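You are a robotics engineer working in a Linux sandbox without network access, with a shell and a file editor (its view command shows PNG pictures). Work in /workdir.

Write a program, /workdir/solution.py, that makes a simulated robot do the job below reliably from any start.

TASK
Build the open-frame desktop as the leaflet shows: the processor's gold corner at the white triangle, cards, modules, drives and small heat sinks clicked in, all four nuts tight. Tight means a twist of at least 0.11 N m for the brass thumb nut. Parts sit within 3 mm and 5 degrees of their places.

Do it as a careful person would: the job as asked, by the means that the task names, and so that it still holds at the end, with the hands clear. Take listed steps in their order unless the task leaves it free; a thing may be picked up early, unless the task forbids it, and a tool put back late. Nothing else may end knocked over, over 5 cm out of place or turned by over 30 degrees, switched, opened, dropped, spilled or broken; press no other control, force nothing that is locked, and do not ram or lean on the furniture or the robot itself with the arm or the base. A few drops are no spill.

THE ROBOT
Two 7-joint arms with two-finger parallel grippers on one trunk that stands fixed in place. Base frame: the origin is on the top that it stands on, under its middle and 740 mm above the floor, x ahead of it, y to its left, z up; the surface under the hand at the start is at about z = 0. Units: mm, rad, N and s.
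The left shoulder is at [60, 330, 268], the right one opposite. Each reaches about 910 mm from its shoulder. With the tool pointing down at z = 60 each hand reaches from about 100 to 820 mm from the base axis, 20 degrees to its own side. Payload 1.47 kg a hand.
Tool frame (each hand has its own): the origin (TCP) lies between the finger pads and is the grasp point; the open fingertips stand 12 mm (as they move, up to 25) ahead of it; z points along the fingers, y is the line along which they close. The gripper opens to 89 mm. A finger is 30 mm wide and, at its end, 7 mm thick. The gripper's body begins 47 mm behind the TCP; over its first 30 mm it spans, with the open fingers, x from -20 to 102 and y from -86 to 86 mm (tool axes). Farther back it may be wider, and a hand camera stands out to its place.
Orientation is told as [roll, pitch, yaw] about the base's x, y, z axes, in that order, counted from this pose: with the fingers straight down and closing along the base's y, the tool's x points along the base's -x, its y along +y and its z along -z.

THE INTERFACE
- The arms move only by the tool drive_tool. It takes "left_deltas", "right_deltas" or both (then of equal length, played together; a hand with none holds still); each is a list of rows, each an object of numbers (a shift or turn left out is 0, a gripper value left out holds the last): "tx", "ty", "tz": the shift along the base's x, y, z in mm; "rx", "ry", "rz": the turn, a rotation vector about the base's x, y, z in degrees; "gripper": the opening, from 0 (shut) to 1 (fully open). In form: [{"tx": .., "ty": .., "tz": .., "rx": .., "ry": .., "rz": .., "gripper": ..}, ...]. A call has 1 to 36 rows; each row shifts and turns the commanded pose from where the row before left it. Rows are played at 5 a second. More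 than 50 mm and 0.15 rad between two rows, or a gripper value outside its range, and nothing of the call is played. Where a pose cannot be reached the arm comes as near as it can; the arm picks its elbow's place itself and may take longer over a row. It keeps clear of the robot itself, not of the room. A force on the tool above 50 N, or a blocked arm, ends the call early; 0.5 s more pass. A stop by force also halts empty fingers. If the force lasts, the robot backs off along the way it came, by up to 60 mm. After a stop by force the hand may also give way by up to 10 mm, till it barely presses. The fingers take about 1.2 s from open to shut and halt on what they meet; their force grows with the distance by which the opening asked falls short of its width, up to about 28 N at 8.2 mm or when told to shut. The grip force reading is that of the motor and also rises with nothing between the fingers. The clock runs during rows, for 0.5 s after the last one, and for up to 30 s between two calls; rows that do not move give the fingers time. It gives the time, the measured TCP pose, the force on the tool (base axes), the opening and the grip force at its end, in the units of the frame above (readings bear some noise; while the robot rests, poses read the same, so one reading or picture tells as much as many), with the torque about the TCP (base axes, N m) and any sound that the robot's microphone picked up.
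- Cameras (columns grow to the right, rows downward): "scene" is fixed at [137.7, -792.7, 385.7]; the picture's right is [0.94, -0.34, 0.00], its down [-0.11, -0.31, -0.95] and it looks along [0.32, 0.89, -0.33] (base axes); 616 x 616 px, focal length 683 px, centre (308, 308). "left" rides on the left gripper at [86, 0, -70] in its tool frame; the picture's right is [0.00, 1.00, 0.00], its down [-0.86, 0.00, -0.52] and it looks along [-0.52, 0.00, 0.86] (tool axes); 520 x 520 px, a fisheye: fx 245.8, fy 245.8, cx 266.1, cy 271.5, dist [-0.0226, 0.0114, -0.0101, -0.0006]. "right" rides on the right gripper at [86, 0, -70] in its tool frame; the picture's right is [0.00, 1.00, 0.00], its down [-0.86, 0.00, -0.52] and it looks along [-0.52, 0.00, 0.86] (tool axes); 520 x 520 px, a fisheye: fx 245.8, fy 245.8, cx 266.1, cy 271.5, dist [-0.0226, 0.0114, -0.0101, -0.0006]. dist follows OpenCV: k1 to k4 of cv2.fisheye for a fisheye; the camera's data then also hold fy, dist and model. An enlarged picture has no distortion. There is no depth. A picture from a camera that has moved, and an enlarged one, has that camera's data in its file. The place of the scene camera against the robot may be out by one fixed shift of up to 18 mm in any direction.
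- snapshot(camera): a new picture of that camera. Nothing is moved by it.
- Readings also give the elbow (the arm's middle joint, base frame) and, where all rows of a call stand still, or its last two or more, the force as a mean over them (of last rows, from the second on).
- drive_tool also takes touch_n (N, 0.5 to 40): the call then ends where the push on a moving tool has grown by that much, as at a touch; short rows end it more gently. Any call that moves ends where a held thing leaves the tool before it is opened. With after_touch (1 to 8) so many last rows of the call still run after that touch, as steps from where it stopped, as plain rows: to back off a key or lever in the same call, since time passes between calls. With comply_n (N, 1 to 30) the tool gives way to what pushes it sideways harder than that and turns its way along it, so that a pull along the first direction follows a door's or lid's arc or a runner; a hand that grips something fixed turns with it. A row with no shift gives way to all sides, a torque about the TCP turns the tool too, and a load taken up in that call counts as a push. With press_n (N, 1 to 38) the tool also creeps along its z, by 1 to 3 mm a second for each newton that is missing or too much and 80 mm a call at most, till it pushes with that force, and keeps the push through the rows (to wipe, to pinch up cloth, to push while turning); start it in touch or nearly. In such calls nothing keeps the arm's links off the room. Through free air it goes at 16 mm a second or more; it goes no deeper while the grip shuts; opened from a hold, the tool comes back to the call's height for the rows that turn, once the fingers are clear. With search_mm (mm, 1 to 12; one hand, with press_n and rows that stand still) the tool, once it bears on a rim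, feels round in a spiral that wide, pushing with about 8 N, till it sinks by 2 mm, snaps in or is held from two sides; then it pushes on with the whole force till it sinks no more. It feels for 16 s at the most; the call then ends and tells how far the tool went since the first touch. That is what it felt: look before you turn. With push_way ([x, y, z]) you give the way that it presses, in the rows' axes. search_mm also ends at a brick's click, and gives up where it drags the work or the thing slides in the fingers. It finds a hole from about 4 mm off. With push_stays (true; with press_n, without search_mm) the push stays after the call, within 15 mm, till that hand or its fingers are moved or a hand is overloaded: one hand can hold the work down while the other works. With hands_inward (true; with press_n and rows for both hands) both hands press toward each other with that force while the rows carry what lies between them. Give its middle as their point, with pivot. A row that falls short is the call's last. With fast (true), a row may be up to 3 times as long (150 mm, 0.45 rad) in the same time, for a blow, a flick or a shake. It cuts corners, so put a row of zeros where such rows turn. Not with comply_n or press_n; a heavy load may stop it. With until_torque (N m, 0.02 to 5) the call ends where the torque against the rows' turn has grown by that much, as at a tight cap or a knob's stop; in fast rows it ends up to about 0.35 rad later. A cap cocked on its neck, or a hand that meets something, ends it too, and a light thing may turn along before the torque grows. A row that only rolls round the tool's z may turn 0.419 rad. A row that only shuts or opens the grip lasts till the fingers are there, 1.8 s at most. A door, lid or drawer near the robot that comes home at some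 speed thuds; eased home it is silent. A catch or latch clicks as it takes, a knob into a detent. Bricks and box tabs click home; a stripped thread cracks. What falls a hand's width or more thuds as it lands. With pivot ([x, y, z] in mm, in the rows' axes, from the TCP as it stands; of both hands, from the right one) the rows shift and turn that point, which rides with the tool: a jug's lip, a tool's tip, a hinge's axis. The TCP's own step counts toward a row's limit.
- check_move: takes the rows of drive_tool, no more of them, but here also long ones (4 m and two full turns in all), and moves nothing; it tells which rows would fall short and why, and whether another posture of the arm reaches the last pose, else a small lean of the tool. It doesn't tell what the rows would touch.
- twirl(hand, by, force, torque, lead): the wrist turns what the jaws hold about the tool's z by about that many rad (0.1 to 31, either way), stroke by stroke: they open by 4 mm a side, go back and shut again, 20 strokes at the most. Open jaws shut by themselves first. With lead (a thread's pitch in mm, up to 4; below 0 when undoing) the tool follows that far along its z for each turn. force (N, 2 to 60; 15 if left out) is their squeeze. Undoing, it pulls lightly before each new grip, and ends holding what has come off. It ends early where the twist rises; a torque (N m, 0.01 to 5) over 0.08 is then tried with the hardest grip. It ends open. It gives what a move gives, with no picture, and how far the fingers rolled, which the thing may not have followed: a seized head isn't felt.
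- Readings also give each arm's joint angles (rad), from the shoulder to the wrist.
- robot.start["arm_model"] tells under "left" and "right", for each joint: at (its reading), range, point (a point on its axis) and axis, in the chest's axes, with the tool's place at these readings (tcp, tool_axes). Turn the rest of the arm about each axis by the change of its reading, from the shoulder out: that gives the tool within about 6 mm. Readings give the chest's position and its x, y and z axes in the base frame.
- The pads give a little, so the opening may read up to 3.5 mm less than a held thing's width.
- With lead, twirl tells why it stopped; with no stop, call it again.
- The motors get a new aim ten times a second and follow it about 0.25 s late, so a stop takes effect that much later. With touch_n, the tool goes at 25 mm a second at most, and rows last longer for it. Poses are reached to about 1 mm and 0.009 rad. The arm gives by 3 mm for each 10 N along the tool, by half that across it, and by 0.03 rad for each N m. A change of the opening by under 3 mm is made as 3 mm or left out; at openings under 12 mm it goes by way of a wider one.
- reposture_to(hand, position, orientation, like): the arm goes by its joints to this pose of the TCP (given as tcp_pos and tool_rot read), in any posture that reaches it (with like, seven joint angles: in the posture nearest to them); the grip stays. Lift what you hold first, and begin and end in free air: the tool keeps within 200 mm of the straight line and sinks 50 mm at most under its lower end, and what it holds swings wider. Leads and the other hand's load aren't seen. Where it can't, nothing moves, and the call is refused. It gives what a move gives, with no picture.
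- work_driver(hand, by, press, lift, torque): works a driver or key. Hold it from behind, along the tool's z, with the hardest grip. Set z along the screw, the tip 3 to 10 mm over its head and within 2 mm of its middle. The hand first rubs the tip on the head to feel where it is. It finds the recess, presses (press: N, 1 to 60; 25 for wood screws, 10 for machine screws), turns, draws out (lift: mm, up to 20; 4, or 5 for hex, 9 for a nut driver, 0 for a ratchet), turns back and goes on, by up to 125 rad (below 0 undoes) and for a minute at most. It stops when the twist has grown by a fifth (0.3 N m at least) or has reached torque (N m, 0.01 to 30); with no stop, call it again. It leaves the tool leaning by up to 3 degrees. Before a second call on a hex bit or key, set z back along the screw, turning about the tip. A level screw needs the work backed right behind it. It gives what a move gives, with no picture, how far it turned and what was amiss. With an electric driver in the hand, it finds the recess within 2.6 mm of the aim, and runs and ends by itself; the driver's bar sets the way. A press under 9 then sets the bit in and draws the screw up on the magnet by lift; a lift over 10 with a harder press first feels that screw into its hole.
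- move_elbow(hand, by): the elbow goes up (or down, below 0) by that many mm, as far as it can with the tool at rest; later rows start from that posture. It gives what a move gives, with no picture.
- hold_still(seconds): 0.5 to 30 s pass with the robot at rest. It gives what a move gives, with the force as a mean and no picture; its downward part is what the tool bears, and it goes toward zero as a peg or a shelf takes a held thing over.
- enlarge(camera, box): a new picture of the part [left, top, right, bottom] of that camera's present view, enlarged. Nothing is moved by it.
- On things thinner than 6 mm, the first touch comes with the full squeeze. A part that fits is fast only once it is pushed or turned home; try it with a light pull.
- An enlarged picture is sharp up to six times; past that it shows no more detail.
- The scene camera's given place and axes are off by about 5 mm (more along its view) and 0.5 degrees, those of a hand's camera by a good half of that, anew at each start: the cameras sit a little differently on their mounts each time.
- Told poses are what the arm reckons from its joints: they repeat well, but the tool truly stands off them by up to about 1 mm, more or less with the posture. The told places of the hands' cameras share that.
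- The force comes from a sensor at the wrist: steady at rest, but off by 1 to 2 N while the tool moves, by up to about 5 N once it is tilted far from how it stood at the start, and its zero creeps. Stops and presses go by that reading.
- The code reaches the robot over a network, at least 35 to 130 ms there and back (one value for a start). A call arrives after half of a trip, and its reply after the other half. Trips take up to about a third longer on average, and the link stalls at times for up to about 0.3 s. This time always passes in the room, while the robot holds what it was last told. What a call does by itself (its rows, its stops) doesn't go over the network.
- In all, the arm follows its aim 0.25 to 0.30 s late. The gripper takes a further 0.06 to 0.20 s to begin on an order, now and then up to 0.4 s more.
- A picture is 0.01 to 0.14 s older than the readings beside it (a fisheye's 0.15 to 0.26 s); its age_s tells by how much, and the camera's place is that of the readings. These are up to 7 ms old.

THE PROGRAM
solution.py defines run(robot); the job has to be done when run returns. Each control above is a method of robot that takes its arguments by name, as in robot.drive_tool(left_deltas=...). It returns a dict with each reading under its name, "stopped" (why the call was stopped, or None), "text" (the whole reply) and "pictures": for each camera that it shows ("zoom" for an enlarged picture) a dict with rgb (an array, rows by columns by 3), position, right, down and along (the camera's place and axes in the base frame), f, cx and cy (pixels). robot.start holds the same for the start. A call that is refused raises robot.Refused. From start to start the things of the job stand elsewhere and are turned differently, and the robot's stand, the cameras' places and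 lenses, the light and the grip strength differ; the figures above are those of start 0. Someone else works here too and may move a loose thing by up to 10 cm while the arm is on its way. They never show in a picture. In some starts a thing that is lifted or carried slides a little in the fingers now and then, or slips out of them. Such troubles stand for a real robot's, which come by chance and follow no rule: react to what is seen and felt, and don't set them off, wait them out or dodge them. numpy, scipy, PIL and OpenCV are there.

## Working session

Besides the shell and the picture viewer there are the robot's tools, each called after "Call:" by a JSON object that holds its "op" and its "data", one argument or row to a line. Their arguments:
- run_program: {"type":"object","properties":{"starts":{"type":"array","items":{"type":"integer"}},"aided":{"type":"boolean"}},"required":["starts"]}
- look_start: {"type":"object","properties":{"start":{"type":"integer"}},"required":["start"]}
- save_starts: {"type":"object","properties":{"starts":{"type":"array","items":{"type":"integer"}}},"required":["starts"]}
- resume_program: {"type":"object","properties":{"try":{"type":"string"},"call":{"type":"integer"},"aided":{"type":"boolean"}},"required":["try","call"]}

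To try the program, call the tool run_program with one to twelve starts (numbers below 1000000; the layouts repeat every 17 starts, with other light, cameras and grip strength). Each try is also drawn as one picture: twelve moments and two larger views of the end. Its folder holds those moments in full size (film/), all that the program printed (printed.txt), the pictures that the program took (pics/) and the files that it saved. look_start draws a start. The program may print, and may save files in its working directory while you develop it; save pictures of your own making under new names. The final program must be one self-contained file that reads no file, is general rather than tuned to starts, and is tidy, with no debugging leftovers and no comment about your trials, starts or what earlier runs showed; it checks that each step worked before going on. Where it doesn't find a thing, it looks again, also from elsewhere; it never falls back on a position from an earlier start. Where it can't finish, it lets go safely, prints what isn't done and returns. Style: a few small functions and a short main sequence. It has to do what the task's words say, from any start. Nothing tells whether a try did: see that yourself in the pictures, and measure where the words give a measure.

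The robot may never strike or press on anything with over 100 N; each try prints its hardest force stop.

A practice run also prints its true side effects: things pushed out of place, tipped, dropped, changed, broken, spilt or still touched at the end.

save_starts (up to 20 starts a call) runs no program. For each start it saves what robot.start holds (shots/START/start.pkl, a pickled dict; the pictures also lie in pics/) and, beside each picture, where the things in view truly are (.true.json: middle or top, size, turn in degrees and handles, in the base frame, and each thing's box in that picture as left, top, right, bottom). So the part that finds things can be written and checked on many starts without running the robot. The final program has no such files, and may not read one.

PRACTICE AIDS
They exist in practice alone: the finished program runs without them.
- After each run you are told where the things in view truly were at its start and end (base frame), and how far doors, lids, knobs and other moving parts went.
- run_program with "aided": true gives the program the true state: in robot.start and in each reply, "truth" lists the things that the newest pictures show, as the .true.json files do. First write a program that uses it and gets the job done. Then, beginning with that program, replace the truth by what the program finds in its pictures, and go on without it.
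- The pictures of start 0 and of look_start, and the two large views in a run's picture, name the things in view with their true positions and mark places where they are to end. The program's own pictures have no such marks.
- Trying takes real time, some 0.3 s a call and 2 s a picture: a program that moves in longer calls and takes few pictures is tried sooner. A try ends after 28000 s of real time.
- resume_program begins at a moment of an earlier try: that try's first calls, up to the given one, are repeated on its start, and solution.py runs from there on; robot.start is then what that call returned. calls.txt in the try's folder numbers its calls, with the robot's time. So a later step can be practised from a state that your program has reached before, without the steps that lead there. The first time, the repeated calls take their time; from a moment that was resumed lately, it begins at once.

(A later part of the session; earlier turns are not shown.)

```bash
cd /workdir && ls && wc -l src/* && cat src/k_work.py src/l_main.py
```

```text
G.pkl
G_COOLER.pkl
G_DRIVE.pkl
G_FAN.pkl
G_FLASH.pkl
G_GRAPHICS.pkl
G_MEMORY.pkl
G_NETWORK.pkl
G_POWER.pkl
G_PROCESSOR.pkl
G_REGULATOR_SINK.pkl
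__pycache__
ba.py
ba0.0.pkl
ba0.5.pkl
build.py
core.py
data
dev.py
dev.txt
devlog.py
e1.py
e2.py
e3.py
e4.py
e5.py
e6.py
e7.py
e8.py
e9.py
ed.py
exp.py
exp_all.py
exp_coin.py
exp_drop.py
exp_probe.py
exp_sub.py
kin0.py
lg.py
lib0.py
mounts.pkl
o1.txt
o2.txt
off.py
ov.py
pc.py
pics
probe.pkl
probe_like.py
runs
shots
solution.py
src
src_018
src_019
src_025
src_026
src_029
start0
t.py
t1.py
t10.py
t11.py
t12.py
t13.py
t14.py
t15.py
t16.py
t17.py
t18.py
t19.py
t2.py
t20.py
t21.py
t22.py
t23.py
t24.py
t25.py
t26.py
t27.py
t28.py
t29.py
t3.py
t30.py
t31.py
t32.py
t33.py
t34.py
t35.py
t36.py
t37.py
t38.py
t39.py
t4.py
t40.py
t41.py
t42.py
t5.py
t6.py
t7.py
t7a.txt
t7b.txt
t8.py
t9.py
tab.py
util.py
v
   163 src/a_geometry.py
   107 src/b_shapes.py
   465 src/c_vision.py
   120 src/d_arm.py
   201 src/e_robot.py
   104 src/f_models.py
   254 src/g_parts.py
    71 src/h_bench.py
   220 src/i_find.py
   107 src/j_plan.py
   376 src/k_work.py
    34 src/l_main.py
  2222 total
# ---------------------------------------------------------------- handling parts

def measure(thing, view, spread, wide, others, axes=np.eye(4), stretch=0.0, rivals=()):
    """A thing's pose and quality of fit in one view."""
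    def fitted(guess, leeway):
        return fit(thing.shape, guess, [view], np.array(leeway), others, axes, stretch=stretch)

    return refit(fitted, thing.place, spread, wide, rivals)


def take(bench, arm, part, grip, joints):
    """Closes the hand on a part that lies ready or that the other hand shows. Gives the force on the empty hand."""
    width, expected = grip.widths[0], part.place
    arm.open_to(width + 2 * SLACK)
    try:
        arm.travel(joints, bench.scene(arm))
    except Trouble:
        part.shun(arm, grip)
        raise
    others = bench.sights(part) + [(hand_shape(round(arm.other.gap)), arm.other.place)]
    height, tilt = (1.5, 0.015) if arm.other.held or part.strayed else (0.4, 0.005)
    yaw = 0.005 if part.base in bench.racks else 0.03
    view = arm.look_at(part.outline(8))
    if view.sees(placed(expected, part.shape.skin[0][:200]), others).mean() > 0.15:
        place, quality = measure(part, view, [1.5, 1.5, height, tilt, tilt, yaw], [4, 4, 2 * height, 0.04, 0.04, 3 * yaw],
                                 others, stretch=part.stretch)
        part.put(place, part.base)
        if quality < 0.1 or not part.is_near(expected, 7, 0.3):
            raise Trouble(f"the {part.name} is no longer where it was")

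    def pinched(short):
        return part.body.at(part.place).clearance(between_fingers(width).at(backed(tool, short))) < 0

    tool = part.place @ grip.tools[0]
    free, idle, shallow = arm.slide(backed(tool, 45), speed=80), arm.force, not pinched(4.5)
    free = free and arm.slide(backed(tool, 0.5 * shallow), speed=20, touch_n=5)
    if free and shallow:
        arm.open_to(width + 2)
        free = arm.slide(backed(tool, -3), speed=8, touch_n=4)
    if not free:
        arm.slide(backed(arm.place, 0.5))
    short = placed(inv(arm.place), tool[:3, 3])[2]
    if pinched(short + 1.5):
        arm.open_to(0)
        if max(0.25, width - 4) < arm.gap < width + 4.5:
            arm.held, arm.held_gap, part.tried = part, arm.gap, []
            part.put(backed(arm.place, -short) @ inv(grip.tools[0]), arm)
            return idle
    part.shun(arm, grip)
    withdraw(arm, max(width, arm.gap - SLACK))
    raise Trouble(f"the fingers missed the {part.name}")


def withdraw(arm, width):
    """Opens the hand and takes it back."""
    arm.held = None
    arm.open_to(width + 2 * SLACK)
    arm.slide(backed(arm.place, APPROACH), speed=100)


def squared(arm):
    """The held part's place with the faces that lie nearly flat on the pads lying quite so."""
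    part, closing = arm.held, arm.place[:3, 1]
    normal = max([*part.place[:3, :3].T, *-part.place[:3, :3].T], key=closing.dot)
    turn = np.cross(normal, closing) * (normal @ closing > np.cos(0.06))
    return pose(part.middle, turn) @ pose(-part.middle) @ part.place


def check_hold(bench, arm):
    """Measures how the part sits in the hand, where it may have slid or turned. Tells whether that is about as it was."""
    part, expected, closing = arm.held, squared(arm), arm.place[:3, 1]
    if part.hidden_by(arm):
        return True
    part.put(expected, arm)
    pads, down = pose(placed(arm.place, (fingertip(arm.gap) - 8) * Z)), closing[2] * closing - Z
    slid = np.array([pads @ pose(way * down, turn * closing) @ inv(pads) @ expected
                     for way, turn in itertools.product((0, 6, 12, 18, 24), (-0.2, 0, 0.2))])
    rivals = [*slid[part.body.at(slid).clearance(between_fingers(arm.gap).at(arm.place)) < 0], *(expected @ turn for turn in part.lookalikes)]
    view = arm.look_at(part.outline(8))
    place, quality = measure(part, view, [0.45, 0.3, 2.8, 0.003, 0.009, 0.006], [4, 0.4, 4, 0.004, 0.12, 0.008],
                             bench.sights(part), arm.place, part.stretch, rivals)
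    if quality > 0.1:
        part.put(part.marked(place, view), arm)
    return part.is_near(expected, 6, 0.15)


def check_frame(bench, arm, seat):
    """Measures where the frame stands, by the camera that is to guide the hand. Tells whether it showed there clearly."""
    frame, others = bench.frame, bench.sights(bench.frame)
    if seat[2, 3] > bench.fan.seat[2, 3]:
        frame, others = bench.frame_with_fan, bench.sights(bench.frame, bench.fan)
        frame.put(bench.frame.place)
    points = frame.shape.edges[0]
    view = arm.look_at(placed(frame.place, points[np.linalg.norm((points - seat[:3, 3])[:, :2], axis=1) < 75]), 115)
    place, quality = measure(frame, view, [1.2, 1.2, 0.6, 0.003, 0.003, 0.005], [4, 4, 0.6, 0.003, 0.003, 0.02], others)
    bench.frame.put(place)
    return quality > 0.16


def is_in_seat(bench, part):
    return any(part.is_near(raised(bench.frame.place @ seat, 2), 4, 0.3) for seat in part.seats)


def lies_home(bench, part):
    """Tells whether the part is one that is only laid in, and lies where it should."""
    loose = not part.clicks and not isinstance(part, Nut)
    return loose and any(part.is_near(bench.frame.place @ seat, 2, 3 * DEG) for seat in part.seats)


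def pick(bench, part):
    """Finds the part and lifts it. Tells whether it did, or else the part lies home or holds fast in its seat."""
    views = locate(bench, part)
    part.put(part.marked(part.place, views[0]))
    if lies_home(bench, part):
        return False
    part.tried.append(part.middle)
    arm, (grip, *_) = choose(bench, part, [(arm, at_pick(bench, arm, part, part.grips)[0]) for arm in bench.arms])
    usable_grip, joints = at_pick(bench, arm, part, grip)
    if np.isinf(usable_grip.costs[0]):
        part.shun(arm, grip)
        raise Trouble(f"the {part.name} is out of reach")
    in_seat = is_in_seat(bench, part)
    on_rack = min(part.body.at(part.place).clearance(rack.body.at(rack.place)) for rack in bench.racks) < 2
    pull = 1.7 + part.shape.radius / 60 if on_rack else 4 if in_seat else 12
    bench.make_way(arm)
    idle, start = take(bench, arm, part, grip, joints[0])[2], arm.place
    if arm.slide(raised(start, 22), speed=25, touch_n=pull + 2.5 + max(0, arm.force[2] - idle)) and idle - arm.force[2] < pull:
        arm.slide(raised(start, LIFT), speed=80)
        return True
    arm.slide(start, speed=25, touch_n=10)
    part.put(part.place)
    part.shun(arm, grip)
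    withdraw(arm, arm.gap)
    if not in_seat:
        raise Trouble(f"the {part.name} sticks")
    return False


def held_grip(arm):
    return Grips(inv(arm.held.local)[None], np.array([arm.gap + 1]), np.zeros(1))


def hand_over(bench, giver, grip):
    part = giver.held
    give_joints, take_joints = meeting(bench, giver, part, grip)
    bench.go(giver, give_joints)
    if check_hold(bench, giver):
        take(bench, giver.other, part, grip, take_joints)
        withdraw(giver, giver.gap)


def regrip(bench, part):
    """Passes the part from hand to hand till it is held so that it can go in."""
    for _ in range(5):
        arm = part.base
        check_hold(bench, arm)
        _, (_, *onward) = choose(bench, part, [(arm, held_grip(arm))])
        if not onward:
            return
        hand_over(bench, arm, onward[0])
    raise Trouble(f"the {part.name} keeps changing hands")


def lay_down(bench, arm):
    """Puts what the hand holds on a free spot of the table."""
    hand, scene = arm.hand(), bench.scene(arm, parked=True)
    spots = pose(RNG.uniform((170, -350, 0), (480, 550, 0), (400, 3)))
    spots = spots[np.argsort(-Boxes.of([(-30, 30, -30, 30, 45, 50)]).at(spots).clearance(scene, 90).round())[:40]]
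    reach = (hand.poses[:, 2, 3] + hand.extent()[:, 2]).max()
    tools = spots @ downward(reach * Z, RNG.uniform(-np.pi, np.pi, len(spots)))
    joints, found = arm.postures([raised(tools, 25), tools], hand, scene, 15)
    if not found.any():
        raise Trouble(f"there is no room to put the {arm.held.name} down")
    bench.go(arm, joints[found.argmax()])
    arm.lower(40)
    arm.lose()
    withdraw(arm, arm.gap + 20)


# ---------------------------------------------------------------- setting parts in

def height_above(bench, part, seat):
    return part.middle[2] - placed(bench.frame.place @ seat, part.shape.middle)[2]


def offer(bench, arm, doubting=True):
    """Brings the held part just above its seat, and gives that seat."""
    part = arm.held
    costs, (seat,), (joints,) = at_seat(bench, arm, part, held_grip(arm))
    if np.isinf(costs[0]):
        raise Trouble(f"the {part.name} cannot be set in as it is held")
    bench.go(arm, joints)
    for height in (8, 3):
        if not check_hold(bench, arm):
            arm.slide(raised(arm.place, part.depth + HOVER - height_above(bench, part, seat)), speed=50)
            raise Trouble(f"the {part.name} has moved in the fingers")
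        if not check_frame(bench, arm, seat) and doubting and height > 3:
            follow(bench, bench.frame, views_round(bench, bench.frame, 2))
            return offer(bench, arm, False)
        arm.slide(raised(bench.frame.place @ seat, part.depth + height) @ inv(part.local), speed=3 * height, touch_n=4)
    return seat


def feel_in(bench, arm, seat):
    """Lowers the held part into its seat. It feels for the mouth if it lands on the rim, and rocks if it jams there."""
    part, clicks, mouth = arm.held, arm.clicks, raised(bench.frame.place @ seat, arm.held.depth)
    foot = np.r_[placed(mouth, part.shape.middle)[:2], bench.frame.place[2, 3] + part.seat[2, 3] + part.depth]
    for way in (None, 2.5, Z, arm.place[:3, 1], 4, Z):
        if np.ndim(way):
            arm.rock(foot, 1.6 * DEG * way)
        elif way:
            arm.feel_round(way)
        arm.lower(height_above(bench, part, seat) + 8)
        if arm.clicks > clicks or height_above(bench, part, seat) < part.entered:
            break
    if isinstance(part, Nut):
        arm.feel_round(2.5)
    missed = height_above(bench, part, seat) >= part.entered or np.linalg.norm((part.middle - foot)[:2]) > 4
    if missed and arm.clicks == clicks and not part.hidden_by(arm):
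        arm.slide(raised(arm.place, part.depth + HOVER - height_above(bench, part, seat)), speed=30)
        raise Trouble(f"the {part.name} does not go in")


def stand_over(bench, part, height, gap, cost_of):
    """Brings the nearest hand that can over the part's seat, fingers down. Gives it, and its pose with their tips at height."""
    tools = part.seat @ downward((height + fingertip(gap)) * Z, np.arange(0, 360, 15) * DEG)
    for arm in sorted(bench.arms, key=lambda arm: np.linalg.norm(arm.place[:3, 3] - part.middle)):
        scene, lowest = bench.scene(arm, part, parked=True), bench.frame.place @ tools
        joints, found = arm.postures([raised(lowest, 40), lowest], hand_boxes(gap), scene, 5)
        costs = np.where(found & (hand_boxes(gap).at(lowest).clearance(scene) > 2), cost_of(arm, tools, joints), np.inf)
        if np.isfinite(costs.min()):
            arm.open_to(gap)
            bench.go(arm, joints[costs.argmin()])
            check_frame(bench, arm, part.seat)
            return arm, bench.frame.place @ tools[costs.argmin()]
    raise Trouble(f"no hand gets at the {part.name}")


def press_home(bench, part):
    """Presses on the part with shut fingertips that lie across it. Tells whether it clicked."""
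    def cost_of(arm, tools, joints):
        crossing = np.abs(tools[:, 0, 0])
        return np.where(crossing > 0.6, np.abs(joints - arm.joints).max(1) - 3 * crossing, np.inf)

    arm, lowest = stand_over(bench, part, part.shape.high[2] - 3, 0, cost_of)
    clicks = arm.clicks
    if arm.slide(raised(lowest, 12), speed=40, touch_n=4) and not arm.lower(26):
        arm.slide(raised(lowest, 40), speed=60)
        return False
    arm.press(42)
    arm.slide(raised(lowest, 40), speed=60)
    return arm.clicks > clicks


def roll_home(bench, coin):
    """Rolls a coin cell that stands loose in its socket on by steps, and presses after each. Tells whether it clicked."""
    def cost_of(arm, tools, joints):
        return np.where(np.abs(tools[:, 0, 1]) > 0.99, strain(joints), np.inf)

    arm, upright = stand_over(bench, coin, 13, 3 + 2 * SLACK, cost_of)
    before, after = (pose(coin.middle, way * 12 * DEG * upright[:3, 1]) @ pose(-coin.middle) @ upright for way in (-1, 1))
    clicks = arm.clicks
    arm.slide(raised(before, 15), speed=40)
    for _ in range(22):
        arm.slide(before, speed=20, touch_n=6)
        arm.open_to(0)
        if arm.clicks > clicks or not 2 < arm.gap < 5:
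            break
        arm.slide(raised(after, 4), speed=25, touch_n=8)
        arm.lower(5)
        arm.press(30)
        arm.open_to(3 + 2 * SLACK)
    withdraw(arm, 3)
    return arm.clicks > clicks


def click_in(bench, part):
    """Makes a part click that stands in its seat. Tells whether it did."""
    return press_home(bench, part) or (roll_home if isinstance(part, Coin) else press_home)(bench, part)


def turn_nut(arm, nut, lowest, way):
    """Turns a nut by one stroke, in the middle of the wrist's range, where the elbow keeps still. Tells what stopped it."""
    middle = raised(lowest, max(0.5, 3.5 - nut.turned * nut.pitch / (2 * np.pi)))
    if not all(arm.slide(middle @ pose(turn=roll * Z), speed=25, touch_n=5) for roll in (0, -way * nut.stroke / 2)):
        return "a touch"
    reply = arm.call("twirl", hand=arm.side, by=way * nut.stroke, lead=way * nut.pitch, torque=0.16)
    nut.turned += way * max(0.5, abs(reply.get("fingers rolled", 0)))
    return (reply["stopped"] or "") if arm.gap > nut.width else "an empty grip"


def screw_down(bench, nut):
    """Turns a nut down its stud, and tells whether it got as far as it was to go. One that jams early is undone again."""
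    arm, lowest = stand_over(bench, nut, 3.5, nut.width + 2 * SLACK, lambda arm, tools, joints: strain(joints) + np.abs(joints[:, 6]))
    seen = lowest = levelled(lowest, lowest[2, 3])
    stop = ""
    while nut.turned < (72 if nut.snug else 28) and (not stop or "too hard" in stop):
        stop = turn_nut(arm, nut, lowest, 1)
        drawn = (0.6 * lowest + 0.4 * arm.place - seen)[:3, 3] * [1, 1, 0]  # the stud draws the hand toward its axis
        lowest = pose(drawn.clip(-3.5, 3.5)) @ seen
    jammed = "torque" in stop and nut.turned < 24
    while jammed and nut.turned > -3 and not turn_nut(arm, nut, lowest, -1):
        pass
    withdraw(arm, nut.width)
    return not jammed if "torque" in stop else not nut.snug and nut.turned >= 28


def is_seated(bench, arm, part):
    """Tells whether the part shows at its place."""
    view, seat = arm.look_at(part.outline(8)), part.place
    place, quality = measure(part, view, [0.8, 0.8, 0.5, 0.008, 0.008, 0.01], [3, 3, 2, 0.08, 0.08, 0.06], bench.sights(part), stretch=part.stretch)
    part.put(part.marked(place, view))
    seated = quality > 0.15 and part.is_near(seat, part.leeway, 4 * DEG)
    part.put(seat, bench.frame)
    return seated


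def set_in(bench, arm):
    """Sets the held part into its seat, makes it fast and lets go. Tells whether it is home."""
    part, clicks = arm.held, arm.clicks
    seat, width = offer(bench, arm), arm.gap
    feel_in(bench, arm, seat)
    if isinstance(part, Nut):
        part.turned = 0.0
    elif arm.clicks == clicks:
        arm.press(26 if part.clicks else 7)
    height, part.strayed = height_above(bench, part, seat), True
    part.put(bench.frame.place @ seat, bench.frame)
    withdraw(arm, width)
    if isinstance(part, Nut):
        return screw_down(bench, part)
    if part.clicks:
        return arm.clicks > clicks or click_in(bench, part)
    return height < part.down and is_seated(bench, arm, part)


def make_fast(bench, part):
    """Finishes a part that has caught in its seat by itself. Tells whether it is home."""
    part.put(part.place, bench.frame)
    if isinstance(part, Nut):
        return screw_down(bench, part)
    if part.clicks:
        return press_home(bench, part) or height_above(bench, part, part.seat) < 1.5
    return lies_home(bench, part)


def install(bench, part):
    """Gets a part into its place, taking it up again from wherever a failed attempt has left it."""
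    failures = 0
    for _ in range(9):
        try:
            if isinstance(part.base, Arm) or pick(bench, part):
                regrip(bench, part)
                part.done = set_in(bench, part.base)
            else:
                part.done = make_fast(bench, part)
            if part.done:
                return
            raise Trouble(f"the {part.name} is not home")
        except Exception as trouble:
            print(f"{part.name}: {trouble}")
            failures = failures + 1 if isinstance(part.base, Arm) else 0
        if failures > 1:
            part.shun(part.base, held_grip(part.base))
            with contextlib.suppress(Trouble, Slip):
                lay_down(bench, part.base)


def tighten(bench, nuts):
    """Draws the nuts tight crosswise, and goes round twice, so that the fan stays level and none is left slack."""
    for nut in 2 * nuts:
        started, nut.done, nut.snug = nut.done, False, True
        with contextlib.suppress(Trouble):
            nut.done = started and screw_down(bench, nut)
        if not nut.done:
            install(bench, nut)
def is_blocked(bench, part):
    """Tells whether another part lies on this one, or no grip gets at it."""
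    covered = any(part.body.at(raised(part.place, 15)).clearance(other.body.at(other.place)) < 0
                  and other.middle[2] > part.middle[2] for other in bench.parts if other is not part)
    return covered or all(np.isinf(at_pick(bench, arm, part, part.grips)[0].costs.min()) for arm in bench.arms)


def clear_away(bench):
    """Puts down what the hands still hold, and takes them out of the way."""
    for arm in bench.arms:
        with contextlib.suppress(Trouble, Slip):
            if arm.held:
                lay_down(bench, arm)
    for arm in bench.arms:
        with contextlib.suppress(Trouble, Slip):
            bench.make_way(arm)


def run(robot):
    bench = Bench(robot)
    try:
        survey(bench)
        for step in bench.steps:
            for part in sorted(step, key=lambda part: is_blocked(bench, part)):
                install(bench, part)
            if isinstance(step[0], Nut):
                tighten(bench, step)
            if not all(part.done for part in step):
                break
    except Exception as trouble:
        print(trouble)
    clear_away(bench)
    undone = [part.name for part in bench.parts if not part.done]
    print("Not done: " + ", ".join(undone) if undone else "The desktop is built.")
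```

```bash
cd /workdir && cat src/e_robot.py && cat build.py exp.py exp_sub.py exp_drop.py devlog.py ed.py
```

```text
POSTURES = [(0, 0), (0.6, 0), (-0.6, 0), (0, 1.5), (0, -1.5), (1.1, 0), (-1.1, 0)]  # elbow swivel, wrist twist
PARKED = np.array([0, -0.6, 0, 1.5, 0, 1.8, 0])
NO_BOXES = Boxes.of([])


def strain(joints):
    """How awkward postures are."""
    return (np.abs(joints[..., 2]) + np.abs(joints[..., 4]) + np.abs(joints[..., 6]) / 2) / 4 + 0.15 / np.abs(joints[..., 5])


class Arm(Kinematics):
    """One arm: its readings, its hand camera and its moves."""

    def __init__(self, robot, side):
        super().__init__(robot.start, side)
        self.robot, self.side = robot, side
        self.other, self.held, self.held_gap, self.clicks = None, None, 0.0, 0
        self.read(robot.start)
        self.aim = self.place
        self.mount = np.eye(4)  # the camera's true pose in its told one
        self.tint = tint_of(robot.start["pictures"][side]["rgb"][:345])
        self.first_view = self.view_of(robot.start["pictures"][side])

    def read(self, reply):
        self.joints, self.gap = np.array(reply[self.side + "_joint angles"]), reply[self.side + "_finger_gap"]
        turn = Rotation.from_euler("xyz", reply[self.side + "_tool_rot"]).as_rotvec()
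        self.place = pose(reply[self.side + "_tcp_pos"], turn) @ TOOL_DOWN
        self.force = np.array(reply[self.side + "_contact_force"])

    def call(self, control, **arguments):
        try:
            reply = getattr(self.robot, control)(**arguments)
        except self.robot.Refused as refusal:
            raise Refusal(f"{control} was refused: {refusal}") from None
        self.read(reply)
        self.other.read(reply)
        self.clicks += "snap" in reply.get("heard", "")
        if reply["stopped"] or control == "twirl" or "press_n" in arguments:
            self.aim = self.place
        for arm in (self, self.other):
            if arm.held and arm.gap < arm.held_gap / 2:
                raise Slip(f"the {arm.lose().name} slipped out of the fingers")
        return reply

    def lose(self):
        """Takes note that the held part now lies somewhere below the hand."""
        part, self.held = self.held, None
        part.put(raised(part.place, -part.outline()[:, 2].min()))
        part.strayed = True
        return part

    def hand(self):
        """The hand and what it holds, in the tool's axes."""
        return hand_boxes(self.gap) + (self.held.body.at(self.held.local) if self.held else NO_BOXES)

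    def boxes(self, joints):
        return self.link_boxes(joints) + hand_boxes(self.gap).at(self.tool(joints))

    def room_for(self, joints, hand, scene, at_work=False):
        """The clearance of the arm and of a hand on it from the arm itself and from the scene, which a hand at work may touch."""
        links, hand = self.link_boxes(joints), hand.at(self.tool(joints))
        return np.minimum.reduce([links[2:].clearance(scene) - 8, hand.clearance(NO_BOXES if at_work else scene),
                                  (hand + links[10:]).clearance(links[:5]), hand.clearance(links[5:10]) - 8,
                                  self.outreach(joints) - 55])

    def postures(self, stops, hand, scene, margin):
        """For each of many ways, a posture at its first stop from which the tool gets to the others; and whether there is one."""
        joints, found = np.zeros((len(stops[0]), 7)), np.zeros(len(stops[0]), bool)
        for swivel, twist in POSTURES:
            left = np.flatnonzero(~found)
            for k, tools in enumerate(stops):
                if len(left) and k == 0:
                    bent, reached = self.solve(tools[left], self.guess(tools[left], swivel, twist), swivel)
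                    joints[left] = bent
                elif len(left):
                    bent, reached = self.solve(tools[left], joints[left], rounds=8)
                if len(left):
                    left = left[reached][self.room_for(bent[reached], hand, scene, k > 0) >= (0 if k else margin)]
            found[left] = True
        return joints, found

    def route(self, goal, scene, berth=45):
        """Postures by way of which the arm gets to the goal untouched. Away from both ends the hand keeps a berth if it can."""
        hand, ends = self.hand(), np.array([self.joints, goal])
        margin, at_ends = min(20, self.room_for(ends, hand, scene).min() - 1.5), hand.at(self.tool(ends))
        end_gaps = at_ends.clearance(scene, berth)

        def free(a, b):
            steps = np.linspace(a, b, 2 + int(np.abs(b - a).max() / 0.04))
            hands = hand.at(self.tool(steps))
            away = np.linalg.norm((hands.poses[:, None] - at_ends.poses)[..., :3, 3], axis=-1).max(-1)
            wanted = np.minimum(berth, (end_gaps + away / 5).min(1)) - 4
            return (hands.clearance(scene, berth) >= wanted).all() and self.room_for(steps, hand, scene).min() >= margin

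        def detours(end, spread):
            tool = self.tool(end)
            shifts = np.array([0 * Z, 50 * Z, 110 * Z, 190 * Z, -spread * tool[:3, 2]] * 3)
            shifts[5:] += RNG.normal(0, spread, (10, 3))
            vias, reached = self.solve(pose(shifts) @ tool, end, rounds=10)
            return [end] + [via for via in vias[1:][reached[1:]] if free(end, via)]

        if free(*ends):
            return [goal]
        for spread in (40, 80) if berth else (40, 80, 120, 160):
            pairs = itertools.product(detours(ends[0], spread), detours(ends[1], spread))
            for a, b in sorted(pairs, key=lambda vias: np.abs(np.diff([ends[0], *vias, goal], axis=0)).sum())[1:50]:
                if free(a, b):
                    return [via for via in (a, b) if np.abs(via - ends).max(1).min() > 1e-6] + [goal]
        if berth:
            return self.route(goal, scene, 0)
        raise Trouble(f"there is no free way for the {self.side} arm")

    def travel(self, goal, scene):
        """Goes to a posture. Long swings stray from the planned way, so with a part in the hand it takes short ones."""
        for via in self.route(goal, scene) if np.abs(goal - self.joints).max() > 0.04 else ():
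            stages = 1 + int(np.abs(via - self.joints).max() / (0.9 if self.held else np.inf))
            for joints in np.linspace(self.joints, via, stages + 1)[1:]:
                self.swing(joints)

    def swing(self, goal, splits=3):
        """Goes straight by the joints: in stages, where the tool would stray far or the robot refuses the whole way."""
        tools = self.tool(np.linspace(self.joints, goal, 13))
        path, chord = tools[:, :3, 3], np.linspace(*tools[[0, -1], :3, 3], 13)
        reply = None
        if not splits or np.linalg.norm(path - chord, axis=1).max() < 120 and path[:, 2].min() > chord[:, 2].min() - 35:
            turn = Rotation.from_matrix((tools[-1] @ inv(TOOL_DOWN))[:3, :3]).as_euler("xyz")
            with contextlib.suppress(Refusal) if splits else contextlib.nullcontext():
                reply = self.call("reposture_to", hand=self.side, position=path[-1].tolist(), orientation=turn.tolist(), like=goal.tolist())
        if reply is None:
            self.swing((self.joints + goal) / 2, splits - 1)
            self.swing(goal, splits - 1)
        elif reply["stopped"]:
            raise Trouble(reply["stopped"])
        else:
            self.aim = tools[-1]

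    def drive(self, rows, **options):
        return self.call("drive_tool", **{self.side + "_deltas": rows}, **options)

    def slide(self, goal, speed=150, **options):
        """Takes the tool along a straight line. Tells whether it got there."""
        step = step_between(self.aim, goal)
        count = int(np.clip(np.ceil(max(np.linalg.norm(step[:3]) * 5 / speed, np.linalg.norm(step[3:]) / 0.12)), 1, 36))
        row = dict(zip(("tx", "ty", "tz", "rx", "ry", "rz"), (np.r_[step[:3], step[3:] / DEG] / count).tolist()))
        self.aim = goal
        return not self.drive([row] * count, **options)["stopped"]

    def lower(self, depth, speed=12):
        """Lowers the hand till it touches something. Tells whether it did."""
        return not self.slide(raised(self.aim, -depth), speed, touch_n=4)

    def press(self, force):
        """Pushes straight down in small steps, till something clicks, gives way or bears the force; then eases off."""
        clicks, start, idle = self.clicks, self.place, self.force
        for _ in range(18):
            push, drift = self.force - idle, step_between(start, self.place)[:3]
            if self.clicks > clicks or push[2] > force - 1.5 or drift[2] < -3:
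                break
            step = np.r_[np.clip(0.1 * push[:2] - 0.7 * drift[:2], -1, 1), -min(2 + push[2] / 4, 4, 0.4 * (force - push[2]))]
            self.slide(pose(step) @ self.aim)
        self.slide(self.place, speed=30)

    def feel_round(self, radius):
        self.drive([{"tz": 0}] * 5, press_n=10, push_way=[0, 0, -1], search_mm=radius)

    def rock(self, point, turn):
        """Pushes down while the tool turns about a point: to one side, to the other and back."""
        rows = [dict(zip(("rx", "ry", "rz"), (way * turn / DEG / 4).tolist())) for way in np.repeat((0, 1, -1, -1, 1), 4)]
        self.drive(rows, press_n=12, push_way=[0, 0, -1], pivot=(point - self.place[:3, 3]).tolist())

    def open_to(self, gap):
        self.drive([{"gripper": float(np.clip(gap / OPEN, 0, 1))}])

    def view_of(self, picture, points=None):
        return View(picture, self.mount, self.tint, [(hand_shape(round(self.gap)), self.place)], (self, self.joints, points))

    def look_at(self, points, widest=170):
        """An enlarged picture that holds the points."""
        self.call("hold_still", seconds=0.5)
        pixels = pixels_of(self.first_view.lens, placed(inv(self.place @ CAMERA_IN_TOOL @ self.mount), points)).clip(60, 460)
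        middle, half = (pixels.max(0) + pixels.min(0)) / 2, np.clip(np.ptp(pixels, axis=0).max() / 2, 42, widest)
        box = np.r_[middle - half, middle + half].clip(20, 500)
        return self.view_of(self.robot.enlarge(camera=self.side, box=box.tolist())["pictures"]["zoom"], points)

    def viewpoint(self, target, distance, scene, unlike=(), heading=None):
        """A posture from which the camera sees the target from above, if possible from a new side."""
        count = 160
        lean, bearing = 40 * DEG * RNG.random(count), 2 * np.pi * RNG.random(count)
        sights = pose(turn=lean[:, None] * np.c_[np.cos(bearing), np.sin(bearing), np.zeros(count)])
        yaw = 2 * np.pi * RNG.random(count) if heading is None else heading + RNG.normal(0, 0.2, count)
        cameras = pose(target) @ sights @ backed(downward(np.zeros(3), yaw), distance) @ pose(turn=np.pi / 2 * Z)
        tools = cameras @ pose(turn=-16 * DEG * X) @ inv(CAMERA_IN_TOOL)
        joints, found = self.postures([tools], self.hand(), scene, 20)
        ray = Boxes.of([(0, 0, 0, 0, 60, distance - 130, 12)]).at(cameras)
        found &= np.minimum(ray.clearance(scene), ray.clearance(self.link_boxes(joints)) - 15) > 0
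        cost = 2 * lean + 0.3 * np.abs(joints - self.joints).max(1) + np.abs(joints[:, 2]) / 2
        for view in unlike:
            cost += 4 * np.maximum(0, 0.55 - np.arccos(unit(target - view.camera[:3, 3]) @ cameras[:, :3, 2].T * 0.9999))
        if not found.any():
            raise Trouble(f"the {self.side} camera has no view of {np.round(target)}")
        return joints[np.argmin(np.where(found, cost, np.inf))]
import glob,sys,re
def text(f):
    s=open(f).read()
    s=re.sub(r'^#[<>].*\n','',s,flags=re.M)
    return re.sub(r'\bP\((-?[\d.]+)\)',lambda m:'%g'%(round(float(m.group(1)),1)+0),s).strip('\n')
core='\n\n\n'.join(text(f) for f in sorted(glob.glob('/workdir/src/[a-z]_*.py')))+'\n'
open('/workdir/core.py','w').write(core)
if len(sys.argv)>1:
    open('/workdir/solution.py','w').write(core+''.join('\n\n'+open(f).read() for f in sys.argv[1:] if f!='final'))
import sys; sys.path.insert(0,'/workdir')
import devlog
_run=run
def run(robot):
    devlog.install(globals()); devlog.install_work(globals())
    spy=devlog.Spy(robot); _run(spy); devlog.final(spy)
import sys; sys.path.insert(0,'/workdir')
import devlog
_run=run
KEEP=[13,3,4,5]
def run(robot):
    devlog.install(globals()); devlog.install_work(globals())
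    dice=devlog.DICE
    devlog.PLAN.update({k:str(dice.choice(['low','lift','carry','carry','hover'])) for k in ()})
    devlog.log('PLAN',devlog.PLAN)
    s0=globals()['survey']
    def survey(bench):
        s0(bench); bench.steps=[[bench.parts[k]] for k in KEEP]
        if bench.frame.place[1,3]>160:
            coin=bench.parts[13]; locate(bench,coin)
            arm,(grip,*_)=choose(bench,coin,[(a,at_pick(bench,a,coin,coin.grips)[0]) for a in bench.arms])
            _,joints=at_pick(bench,arm,coin,grip); bench.park(arm.other); take(bench,arm,coin,grip,joints[0]); arm.held=None; c=coin.middle; coin.put(coin.place)
            for _ in range(4):
                home=arm.aim; ax=home[:3,1]; deg=14
                arm.open_to(11); arm.slide(pose(c,-deg/2*DEG*ax)@pose(-c)@home); arm.open_to(0); arm.slide(pose(c,deg/2*DEG*ax)@pose(-c)@home); arm.open_to(11); arm.slide(home)
            withdraw(arm,3)
    globals()['survey']=survey
    spy=devlog.Spy(robot); _run(spy); devlog.final(spy)
import sys; sys.path.insert(0,'/workdir')
import devlog
_run=run
def run(robot):
    devlog.install(globals()); devlog.install_work(globals())
    dice=devlog.DICE
    devlog.PLAN.update({int(k):str(dice.choice(['low','lift','carry','carry','hover'])) for k in dice.choice(19,7,replace=False)})
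    devlog.log('PLAN',devlog.PLAN)
    spy=devlog.Spy(robot); _run(spy); devlog.final(spy)
"""logging wrappers used only while developing"""
import pickle,time,sys,os,functools,numpy as np,cv2
sys.path.insert(0,'/workdir')
LOG=open('dev.txt','w'); N=[0]; T0=time.time(); TRUTH={}; ROBOT=[None]; FITS=[]; JOINTS=False
def log(*a): print(*a,file=LOG,flush=True)
def r(x,n=1): return (np.round(np.asarray(x,float),n)+0).tolist()
JLAST={}; HP=[]; CAP=[1e9]; DROP=[]; BENCH=[None]; PLAN={}; GL=[None]; DICE=np.random.default_rng()
class GiveUp(BaseException): pass
def callers():
    f=sys._getframe(); out=[]
    while f: out.append(f.f_code.co_name); f=f.f_back
    return out
def inject(spy,name,k):
    arms=[a for a in BENCH[0].arms if a.held]
    if len(arms)!=1: return
    a=arms[0]; who=callers(); phase=DROP[0]; side=a.side
    if k.get('hand',side)!=side or a.other.side+'_deltas' in k or name=='enlarge': return
    if not (phase=='low' and 'pick' in who and 'touch_n' not in k and name=='drive_tool' or phase=='lift' and 'check_hold' in who or phase=='carry' and name=='reposture_to' or phase=='hover' and 'offer' in who and 'check_hold' in who): return
    DROP.clear(); G=GL[0]
    if phase=='carry':
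        j=a.joints+DICE.uniform(.15,.9)*(np.array(k['like'])-a.joints); t=a.tool(j)
        try: spy.reposture_to(hand=side,position=t[:3,3].tolist(),orientation=G['Rotation'].from_matrix((t@G['inv'](G['TOOL_DOWN']))[:3,:3]).as_euler('xyz').tolist(),like=j.tolist())
        except spy.Refused: pass
    log('INJECT',phase,spy.last[side+'_tcp_pos'])
    spy.drive_tool(**{side+'_deltas':[{'gripper':min(1,(a.gap+14)/89)}]*2}); spy.drive_tool(**{side+'_deltas':[{'gripper':0}]})
class Spy:
    def __init__(s,robot): pickle.dump(robot.start,open('start.pkl','wb')); s._r=robot; s.start=robot.start; s.Refused=robot.Refused; s.last=None
    def __getattr__(s,name):
        f=getattr(s._r,name)
        def g(**k):
            if N[0]>CAP[0]: CAP[0]=1e9; raise GiveUp()
            if DROP: inject(s,name,k)
            N[0]+=1
            try: rep=f(**k)
            except s.Refused as e: log(N[0],name,'REFUSED',e); raise
            for t in rep.get('truth') or []: TRUTH.setdefault(t['name'],[]).append((N[0],t))
            if name not in('enlarge','snapshot'):
                s.last=rep; opts={a:b for a,b in k.items() if not a.endswith('_deltas') and a not in('like','position','orientation')}
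                side=k.get('hand') or ('left' if 'left_deltas' in k else 'right' if 'right_deltas' in k else None)
                rows=k.get(str(side)+'_deltas'); d=''
                if rows: d='%dx'%len(rows)+str({a:round(b*(1 if a=='gripper' else len(rows)),2) for a,b in rows[0].items() if abs(b)>.004 or a=='gripper'})
                extra={a:b for a,b in rep.items() if b and 'joints allow' not in a and not a.startswith(('left','right','chest','stopped in','hardest')) and a not in('text','pictures','time','truth','stops so far','head pan, tilt')}
                if 'stopped' in extra: extra['stopped']=extra['stopped'].split(':',1)[-1][:55]
                if side: log(' ',N[0],'t%.0f'%rep['time'],name[:5],side[0],d.replace("'",''),str(opts).replace("'",''),'->',r(rep[side+'_tcp_pos']),'F',r(rep[side+'_contact_force']),'g',rep[side+'_finger_gap'],extra or '',*(['J',r(rep[side+'_joint angles'],2),'E',r(rep[side+'_elbow'],0)] if name=='twirl' or 'blocked' in str(rep['stopped']) or JOINTS else []))
                if name=='reposture_to':
                    dj=np.array(rep[side+'_joint angles'])-k['like']
                    if np.abs(dj).max()>.2: log('     UNLIKE',r(k['like'],2),r(rep[side+'_joint angles'],2),'from',r(JLAST.get(side,0),2))
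                for sd in('left','right'): JLAST[sd]=rep[sd+'_joint angles']
                hp=[l for l in rep['text'].split('\n') if l.startswith('hardest')]
                if hp!=HP: HP[:]=hp; log('     HARD',hp)
                if 'search_mm' in k or (rep.get('heard') and rep['heard']!='snap'): log('     TEXT',' | '.join(l for l in rep['text'].split('\n') if not l.startswith(('left_','right_','chest','time')))[:600])
            return rep
        return g
def truths(name): return TRUTH.get(name,TRUTH.get('brass '+name,[]))[-12:]
def near(name,p):
    c=[t['centre'] for n,t in TRUTH.get(name,TRUTH.get('brass '+name,[]))[-12:]]
    return r(min((p-np.array(x) for x in c),key=np.linalg.norm)) if c else ''
def install(G):
    log('ENV',{k:v for k,v in os.environ.items() if 'THREAD' in k},cv2.getNumThreads())
    fit0=G['fit']; depth=[0]
    def wrap(name,show=None):
        f=G[name]
        @functools.wraps(f)
        def g(*a,**k):
            t0=time.time(); depth[0]+=1
            try: out=f(*a,**k)
            except G['Trouble'] as e: log(name,'TROUBLE',e); raise
            finally: depth[0]-=1
            if show: log(name,show(a,k,out),'(%.1fs)'%(time.time()-t0))
            return out
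        G[name]=g
    wrap('search',lambda a,k,o:'%s r%d q%.2f at %s up %s err %s'%(a[1].name,a[4],o[1],r(G['placed'](o[0],a[1].shape.middle)),r(o[0][2,:3],2),near(a[1].name,G['placed'](o[0],a[1].shape.middle))))
    s0=G['search_strayed']
    def search_strayed(bench,part,views,around,radius,marked=()):
        save_state(bench,'s%d'%N[0]); out=s0(bench,part,views,around,radius,marked)
        pickle.dump(dict(k=bench.parts.index(part),first=part.first_place,olds=[[o.station[2] is v.station[2] for o in bench.first_views].index(True) for v in marked],views=[pack(v) for v in views],around=around,radius=radius,out=out,truth=truths(part.name)),open('stray_%d.pkl'%N[0],'wb'))
        log('  truth',[(n,t['centre'],t['tilt']) for n,t in truths(part.name)[-(4 if 'nut' in part.name else 2 if 'memory' in part.name else 1):]]); return out
    G['search_strayed']=search_strayed; GL[0]=G
    wrap('calibrate',lambda a,k,o:'%s q%.2f %s'%(a[1].side,o,r(G['step_between'](np.eye(4),a[1].mount)*[1,1,1,1e3,1e3,1e3])))
    wrap('choose',lambda a,k,o:'%s %s %s'%(a[1].name,o[0].side,[(r(g.widths[0]),r(g.tools[0,:3,3],0),r(g.tools[0,:3,2],2),r(g.costs[0])) for g in o[1]]))
    for n in('locate','meeting','take','offer','lay_down'): wrap(n)
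    wrap('roll_home',lambda a,k,o:'ROLLED %s'%o); wrap('press_home',lambda a,k,o:'PRESSED %s'%o); wrap('screw_down',lambda a,k,o:'SCREWED %s after %.1f'%(o,a[1].turned))
    f1=G['follow']
    def follow(bench,thing,views):
        p=thing.place; f1(bench,thing,views); log('follow',thing.name,r(G['step_between'](p,thing.place)*[1,1,1,57,57,57]))
    G['follow']=follow
    m0=G['measure']
    def measure(thing,view,spread,wide,others,axes=np.eye(4),stretch=0.,rivals=()):
        shape,guess=thing.shape,thing.place; out=m0(thing,view,spread,wide,others,axes,stretch,rivals); who=sys._getframe(1).f_code.co_name
        c=G['pose'](shape.middle); d=G['step_between'](guess@c,out[0]@c); R=axes[:3,:3]; v=view
        log('  fit',who,'#%d'%N[0],'q%.2f'%out[1],'d',r(d[:3]@R,2),r(d[3:]@R*57.3),'f%d'%v.lens['f'],'err',near(thing.name,(out[0]@c)[:3,3]))
        os.makedirs('ov',exist_ok=True)
        im=(255*(v.rgb/255)**.7).astype(np.uint8); p=G['placed'](out[0],shape.edges[0]); p=p[v.sees(p,[(shape,out[0])]+list(others))]
        u=np.rint(v.pixels(p)).astype(int); im[u[:,1],u[:,0]]=im[u[:,1]+1,u[:,0]]=im[u[:,1],u[:,0]+1]=(255,0,255); cv2.imwrite('ov/%04d_%s.jpg'%(N[0],who),im[:,:,::-1])
        pickle.dump(dict(solids=shape.solids,guess=guess,out=out,spread=spread,axes=axes,others=[(s.solids,p) for s,p in others],views=[pack(v)]),open('ov/%04d_%s.pkl'%(N[0],who),'wb'))
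        return out
    G['measure']=measure
def install_work(G):
    i0,h0,s0,f0=G['install'],G['height_above'],G['survey'],G['find_parts']
    def install(bench,part):
        k=bench.parts.index(part); log('=====',k,part.name); save_state(bench,k); BENCH[0]=bench; CAP[0]=N[0]+600; DROP[:]=[PLAN[k]] if k in PLAN else []
        try: i0(bench,part)
        except GiveUp: log('GAVE UP')
        CAP[0]=1e9; DROP.clear()
        log('RESULT',part.done); failed=not part.done; part.done=True
        if failed:
            print('FAILED',part.name); part.local=part.place; part.base=None
            for a in bench.arms:
                if a.held: a.held=None; a.open_to(89)
    def height_above(bench,part,seat):
        d=G['step_between'](bench.frame.place@seat,part.place); log('HEIGHT',sys._getframe(1).f_code.co_name[:4],r(d[:3]@bench.frame.place[:3,:3],1)); return h0(bench,part,seat)
    def survey(bench): s0(bench); save_state(bench,'survey'); log('walls',bench.back,bench.left)
    def find_parts(bench,views): save_views(views,'views.pkl'); f0(bench,views)
    def say(*a):
        log('SAY',*a)
        if not PLAN: print(*a)
    G.update(install=install,height_above=height_above,survey=survey,find_parts=find_parts,print=say)
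def save_state(b,tag):
    things=[b.frame,b.leaflet,*b.racks,*b.parts]; bases=things+list(b.arms)
    pickle.dump(dict(n=N[0],walls=(b.back,b.left),unknown=(b.unknown.poses,b.unknown.half,b.unknown.radius),arms=[(a.mount,a.tint,a.aim,a.first_view.lens) for a in b.arms],
      things=[(t.name,t.local,bases.index(t.base) if t.base else None,(getattr(t,'done',False),getattr(t,'strayed',False))) for t in things]),open('state_%s.pkl'%tag,'wb')); log('STATE',tag,'call',N[0],'real %.0f'%(time.time()-T0),'cpu %.0f'%time.process_time())
def load_state(G,b,path):
    s=pickle.load(open(path,'rb')); things=[b.frame,b.leaflet,*b.racks,*b.parts]; bases=things+list(b.arms); N[0]=s['n']
    b.set_walls(*s['walls']); b.unknown=G['Boxes'](*s['unknown'])
    for a,(m,g,aim,_) in zip(b.arms,s['arms']): a.mount[:]=m; a.aim=aim
    for t,(n,l,k,done) in zip(things,s['things']): t.local=l; t.base=None if k is None else bases[k]; t.done,t.strayed=done
def resume(G,robot,run,tag):
    s=int(run.split('start')[1]); st=pickle.load(open(f'/workdir/shots/{s%17}/start.pkl','rb')) if not os.path.exists(f'/workdir/runs/{run}/start.pkl') else pickle.load(open(f'/workdir/runs/{run}/start.pkl','rb'))
    now=robot.start; robot.start=st; b=G['Bench'](robot); pickle.dump(st,open('start.pkl','wb'))
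    rep=robot._r.hold_still(seconds=0.5) 
    for a in b.arms: a.read(rep)
    log('resumed',[r(a.joints,2) for a in b.arms])
    load_state(G,b,f'/workdir/runs/{run}/state_{tag}.pkl'); N[0]+=1
    return b
def pack(v): return dict(jpg=cv2.imencode('.png',v.rgb)[1],lens=v.lens,told=v.told,mount=v.mount.copy(),gains=v.gains,riders=[(s.solids,p) for s,p in v.riders])
def save_views(views,name): pickle.dump([pack(v) for v in views],open(name,'wb'))
def final(spy):
    b=BENCH[0]; N0=N[0]
    if b is None or not TRUTH: return
    CAP[0]=1e9
    try: b.look(b.frame.outline(),420)
    except Exception: pass
    spy.snapshot(camera='scene'); out=[]; fy=truths('computer frame')[-1][1]['yaw']
    for name,L in TRUTH.items():
        for t in {tuple(t['centre']):t for n,t in L if n==L[-1][0]}.values():
            dy=(t['yaw']-fy+45)%90-45
            if np.linalg.norm(np.array(t['centre'])[:2]-b.frame.middle[:2])<200 and (t['tilt']>1 or abs(dy)>1.5): out.append('%s t%d y%d'%(name.split()[0][:6],t['tilt'],dy))
    print('ASKEW',*out); log('ASKEW',*out)
def sub(f,a,b,n=1):
    f='/workdir/src/'+f if not f.endswith('.py') or f[1]=='_' else f
    s=open(f).read(); assert s.count(a)>=1,(f,a); open(f,'w').write(s.replace(a,b) if n==0 else s.replace(a,b,n))
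def between(f,a,b,new):
    f='/workdir/src/'+f
    s=open(f).read(); i=s.index(a); j=len(s) if b is None else s.index(b,i+1); open(f,'w').write(s[:i]+new+s[j:])
```

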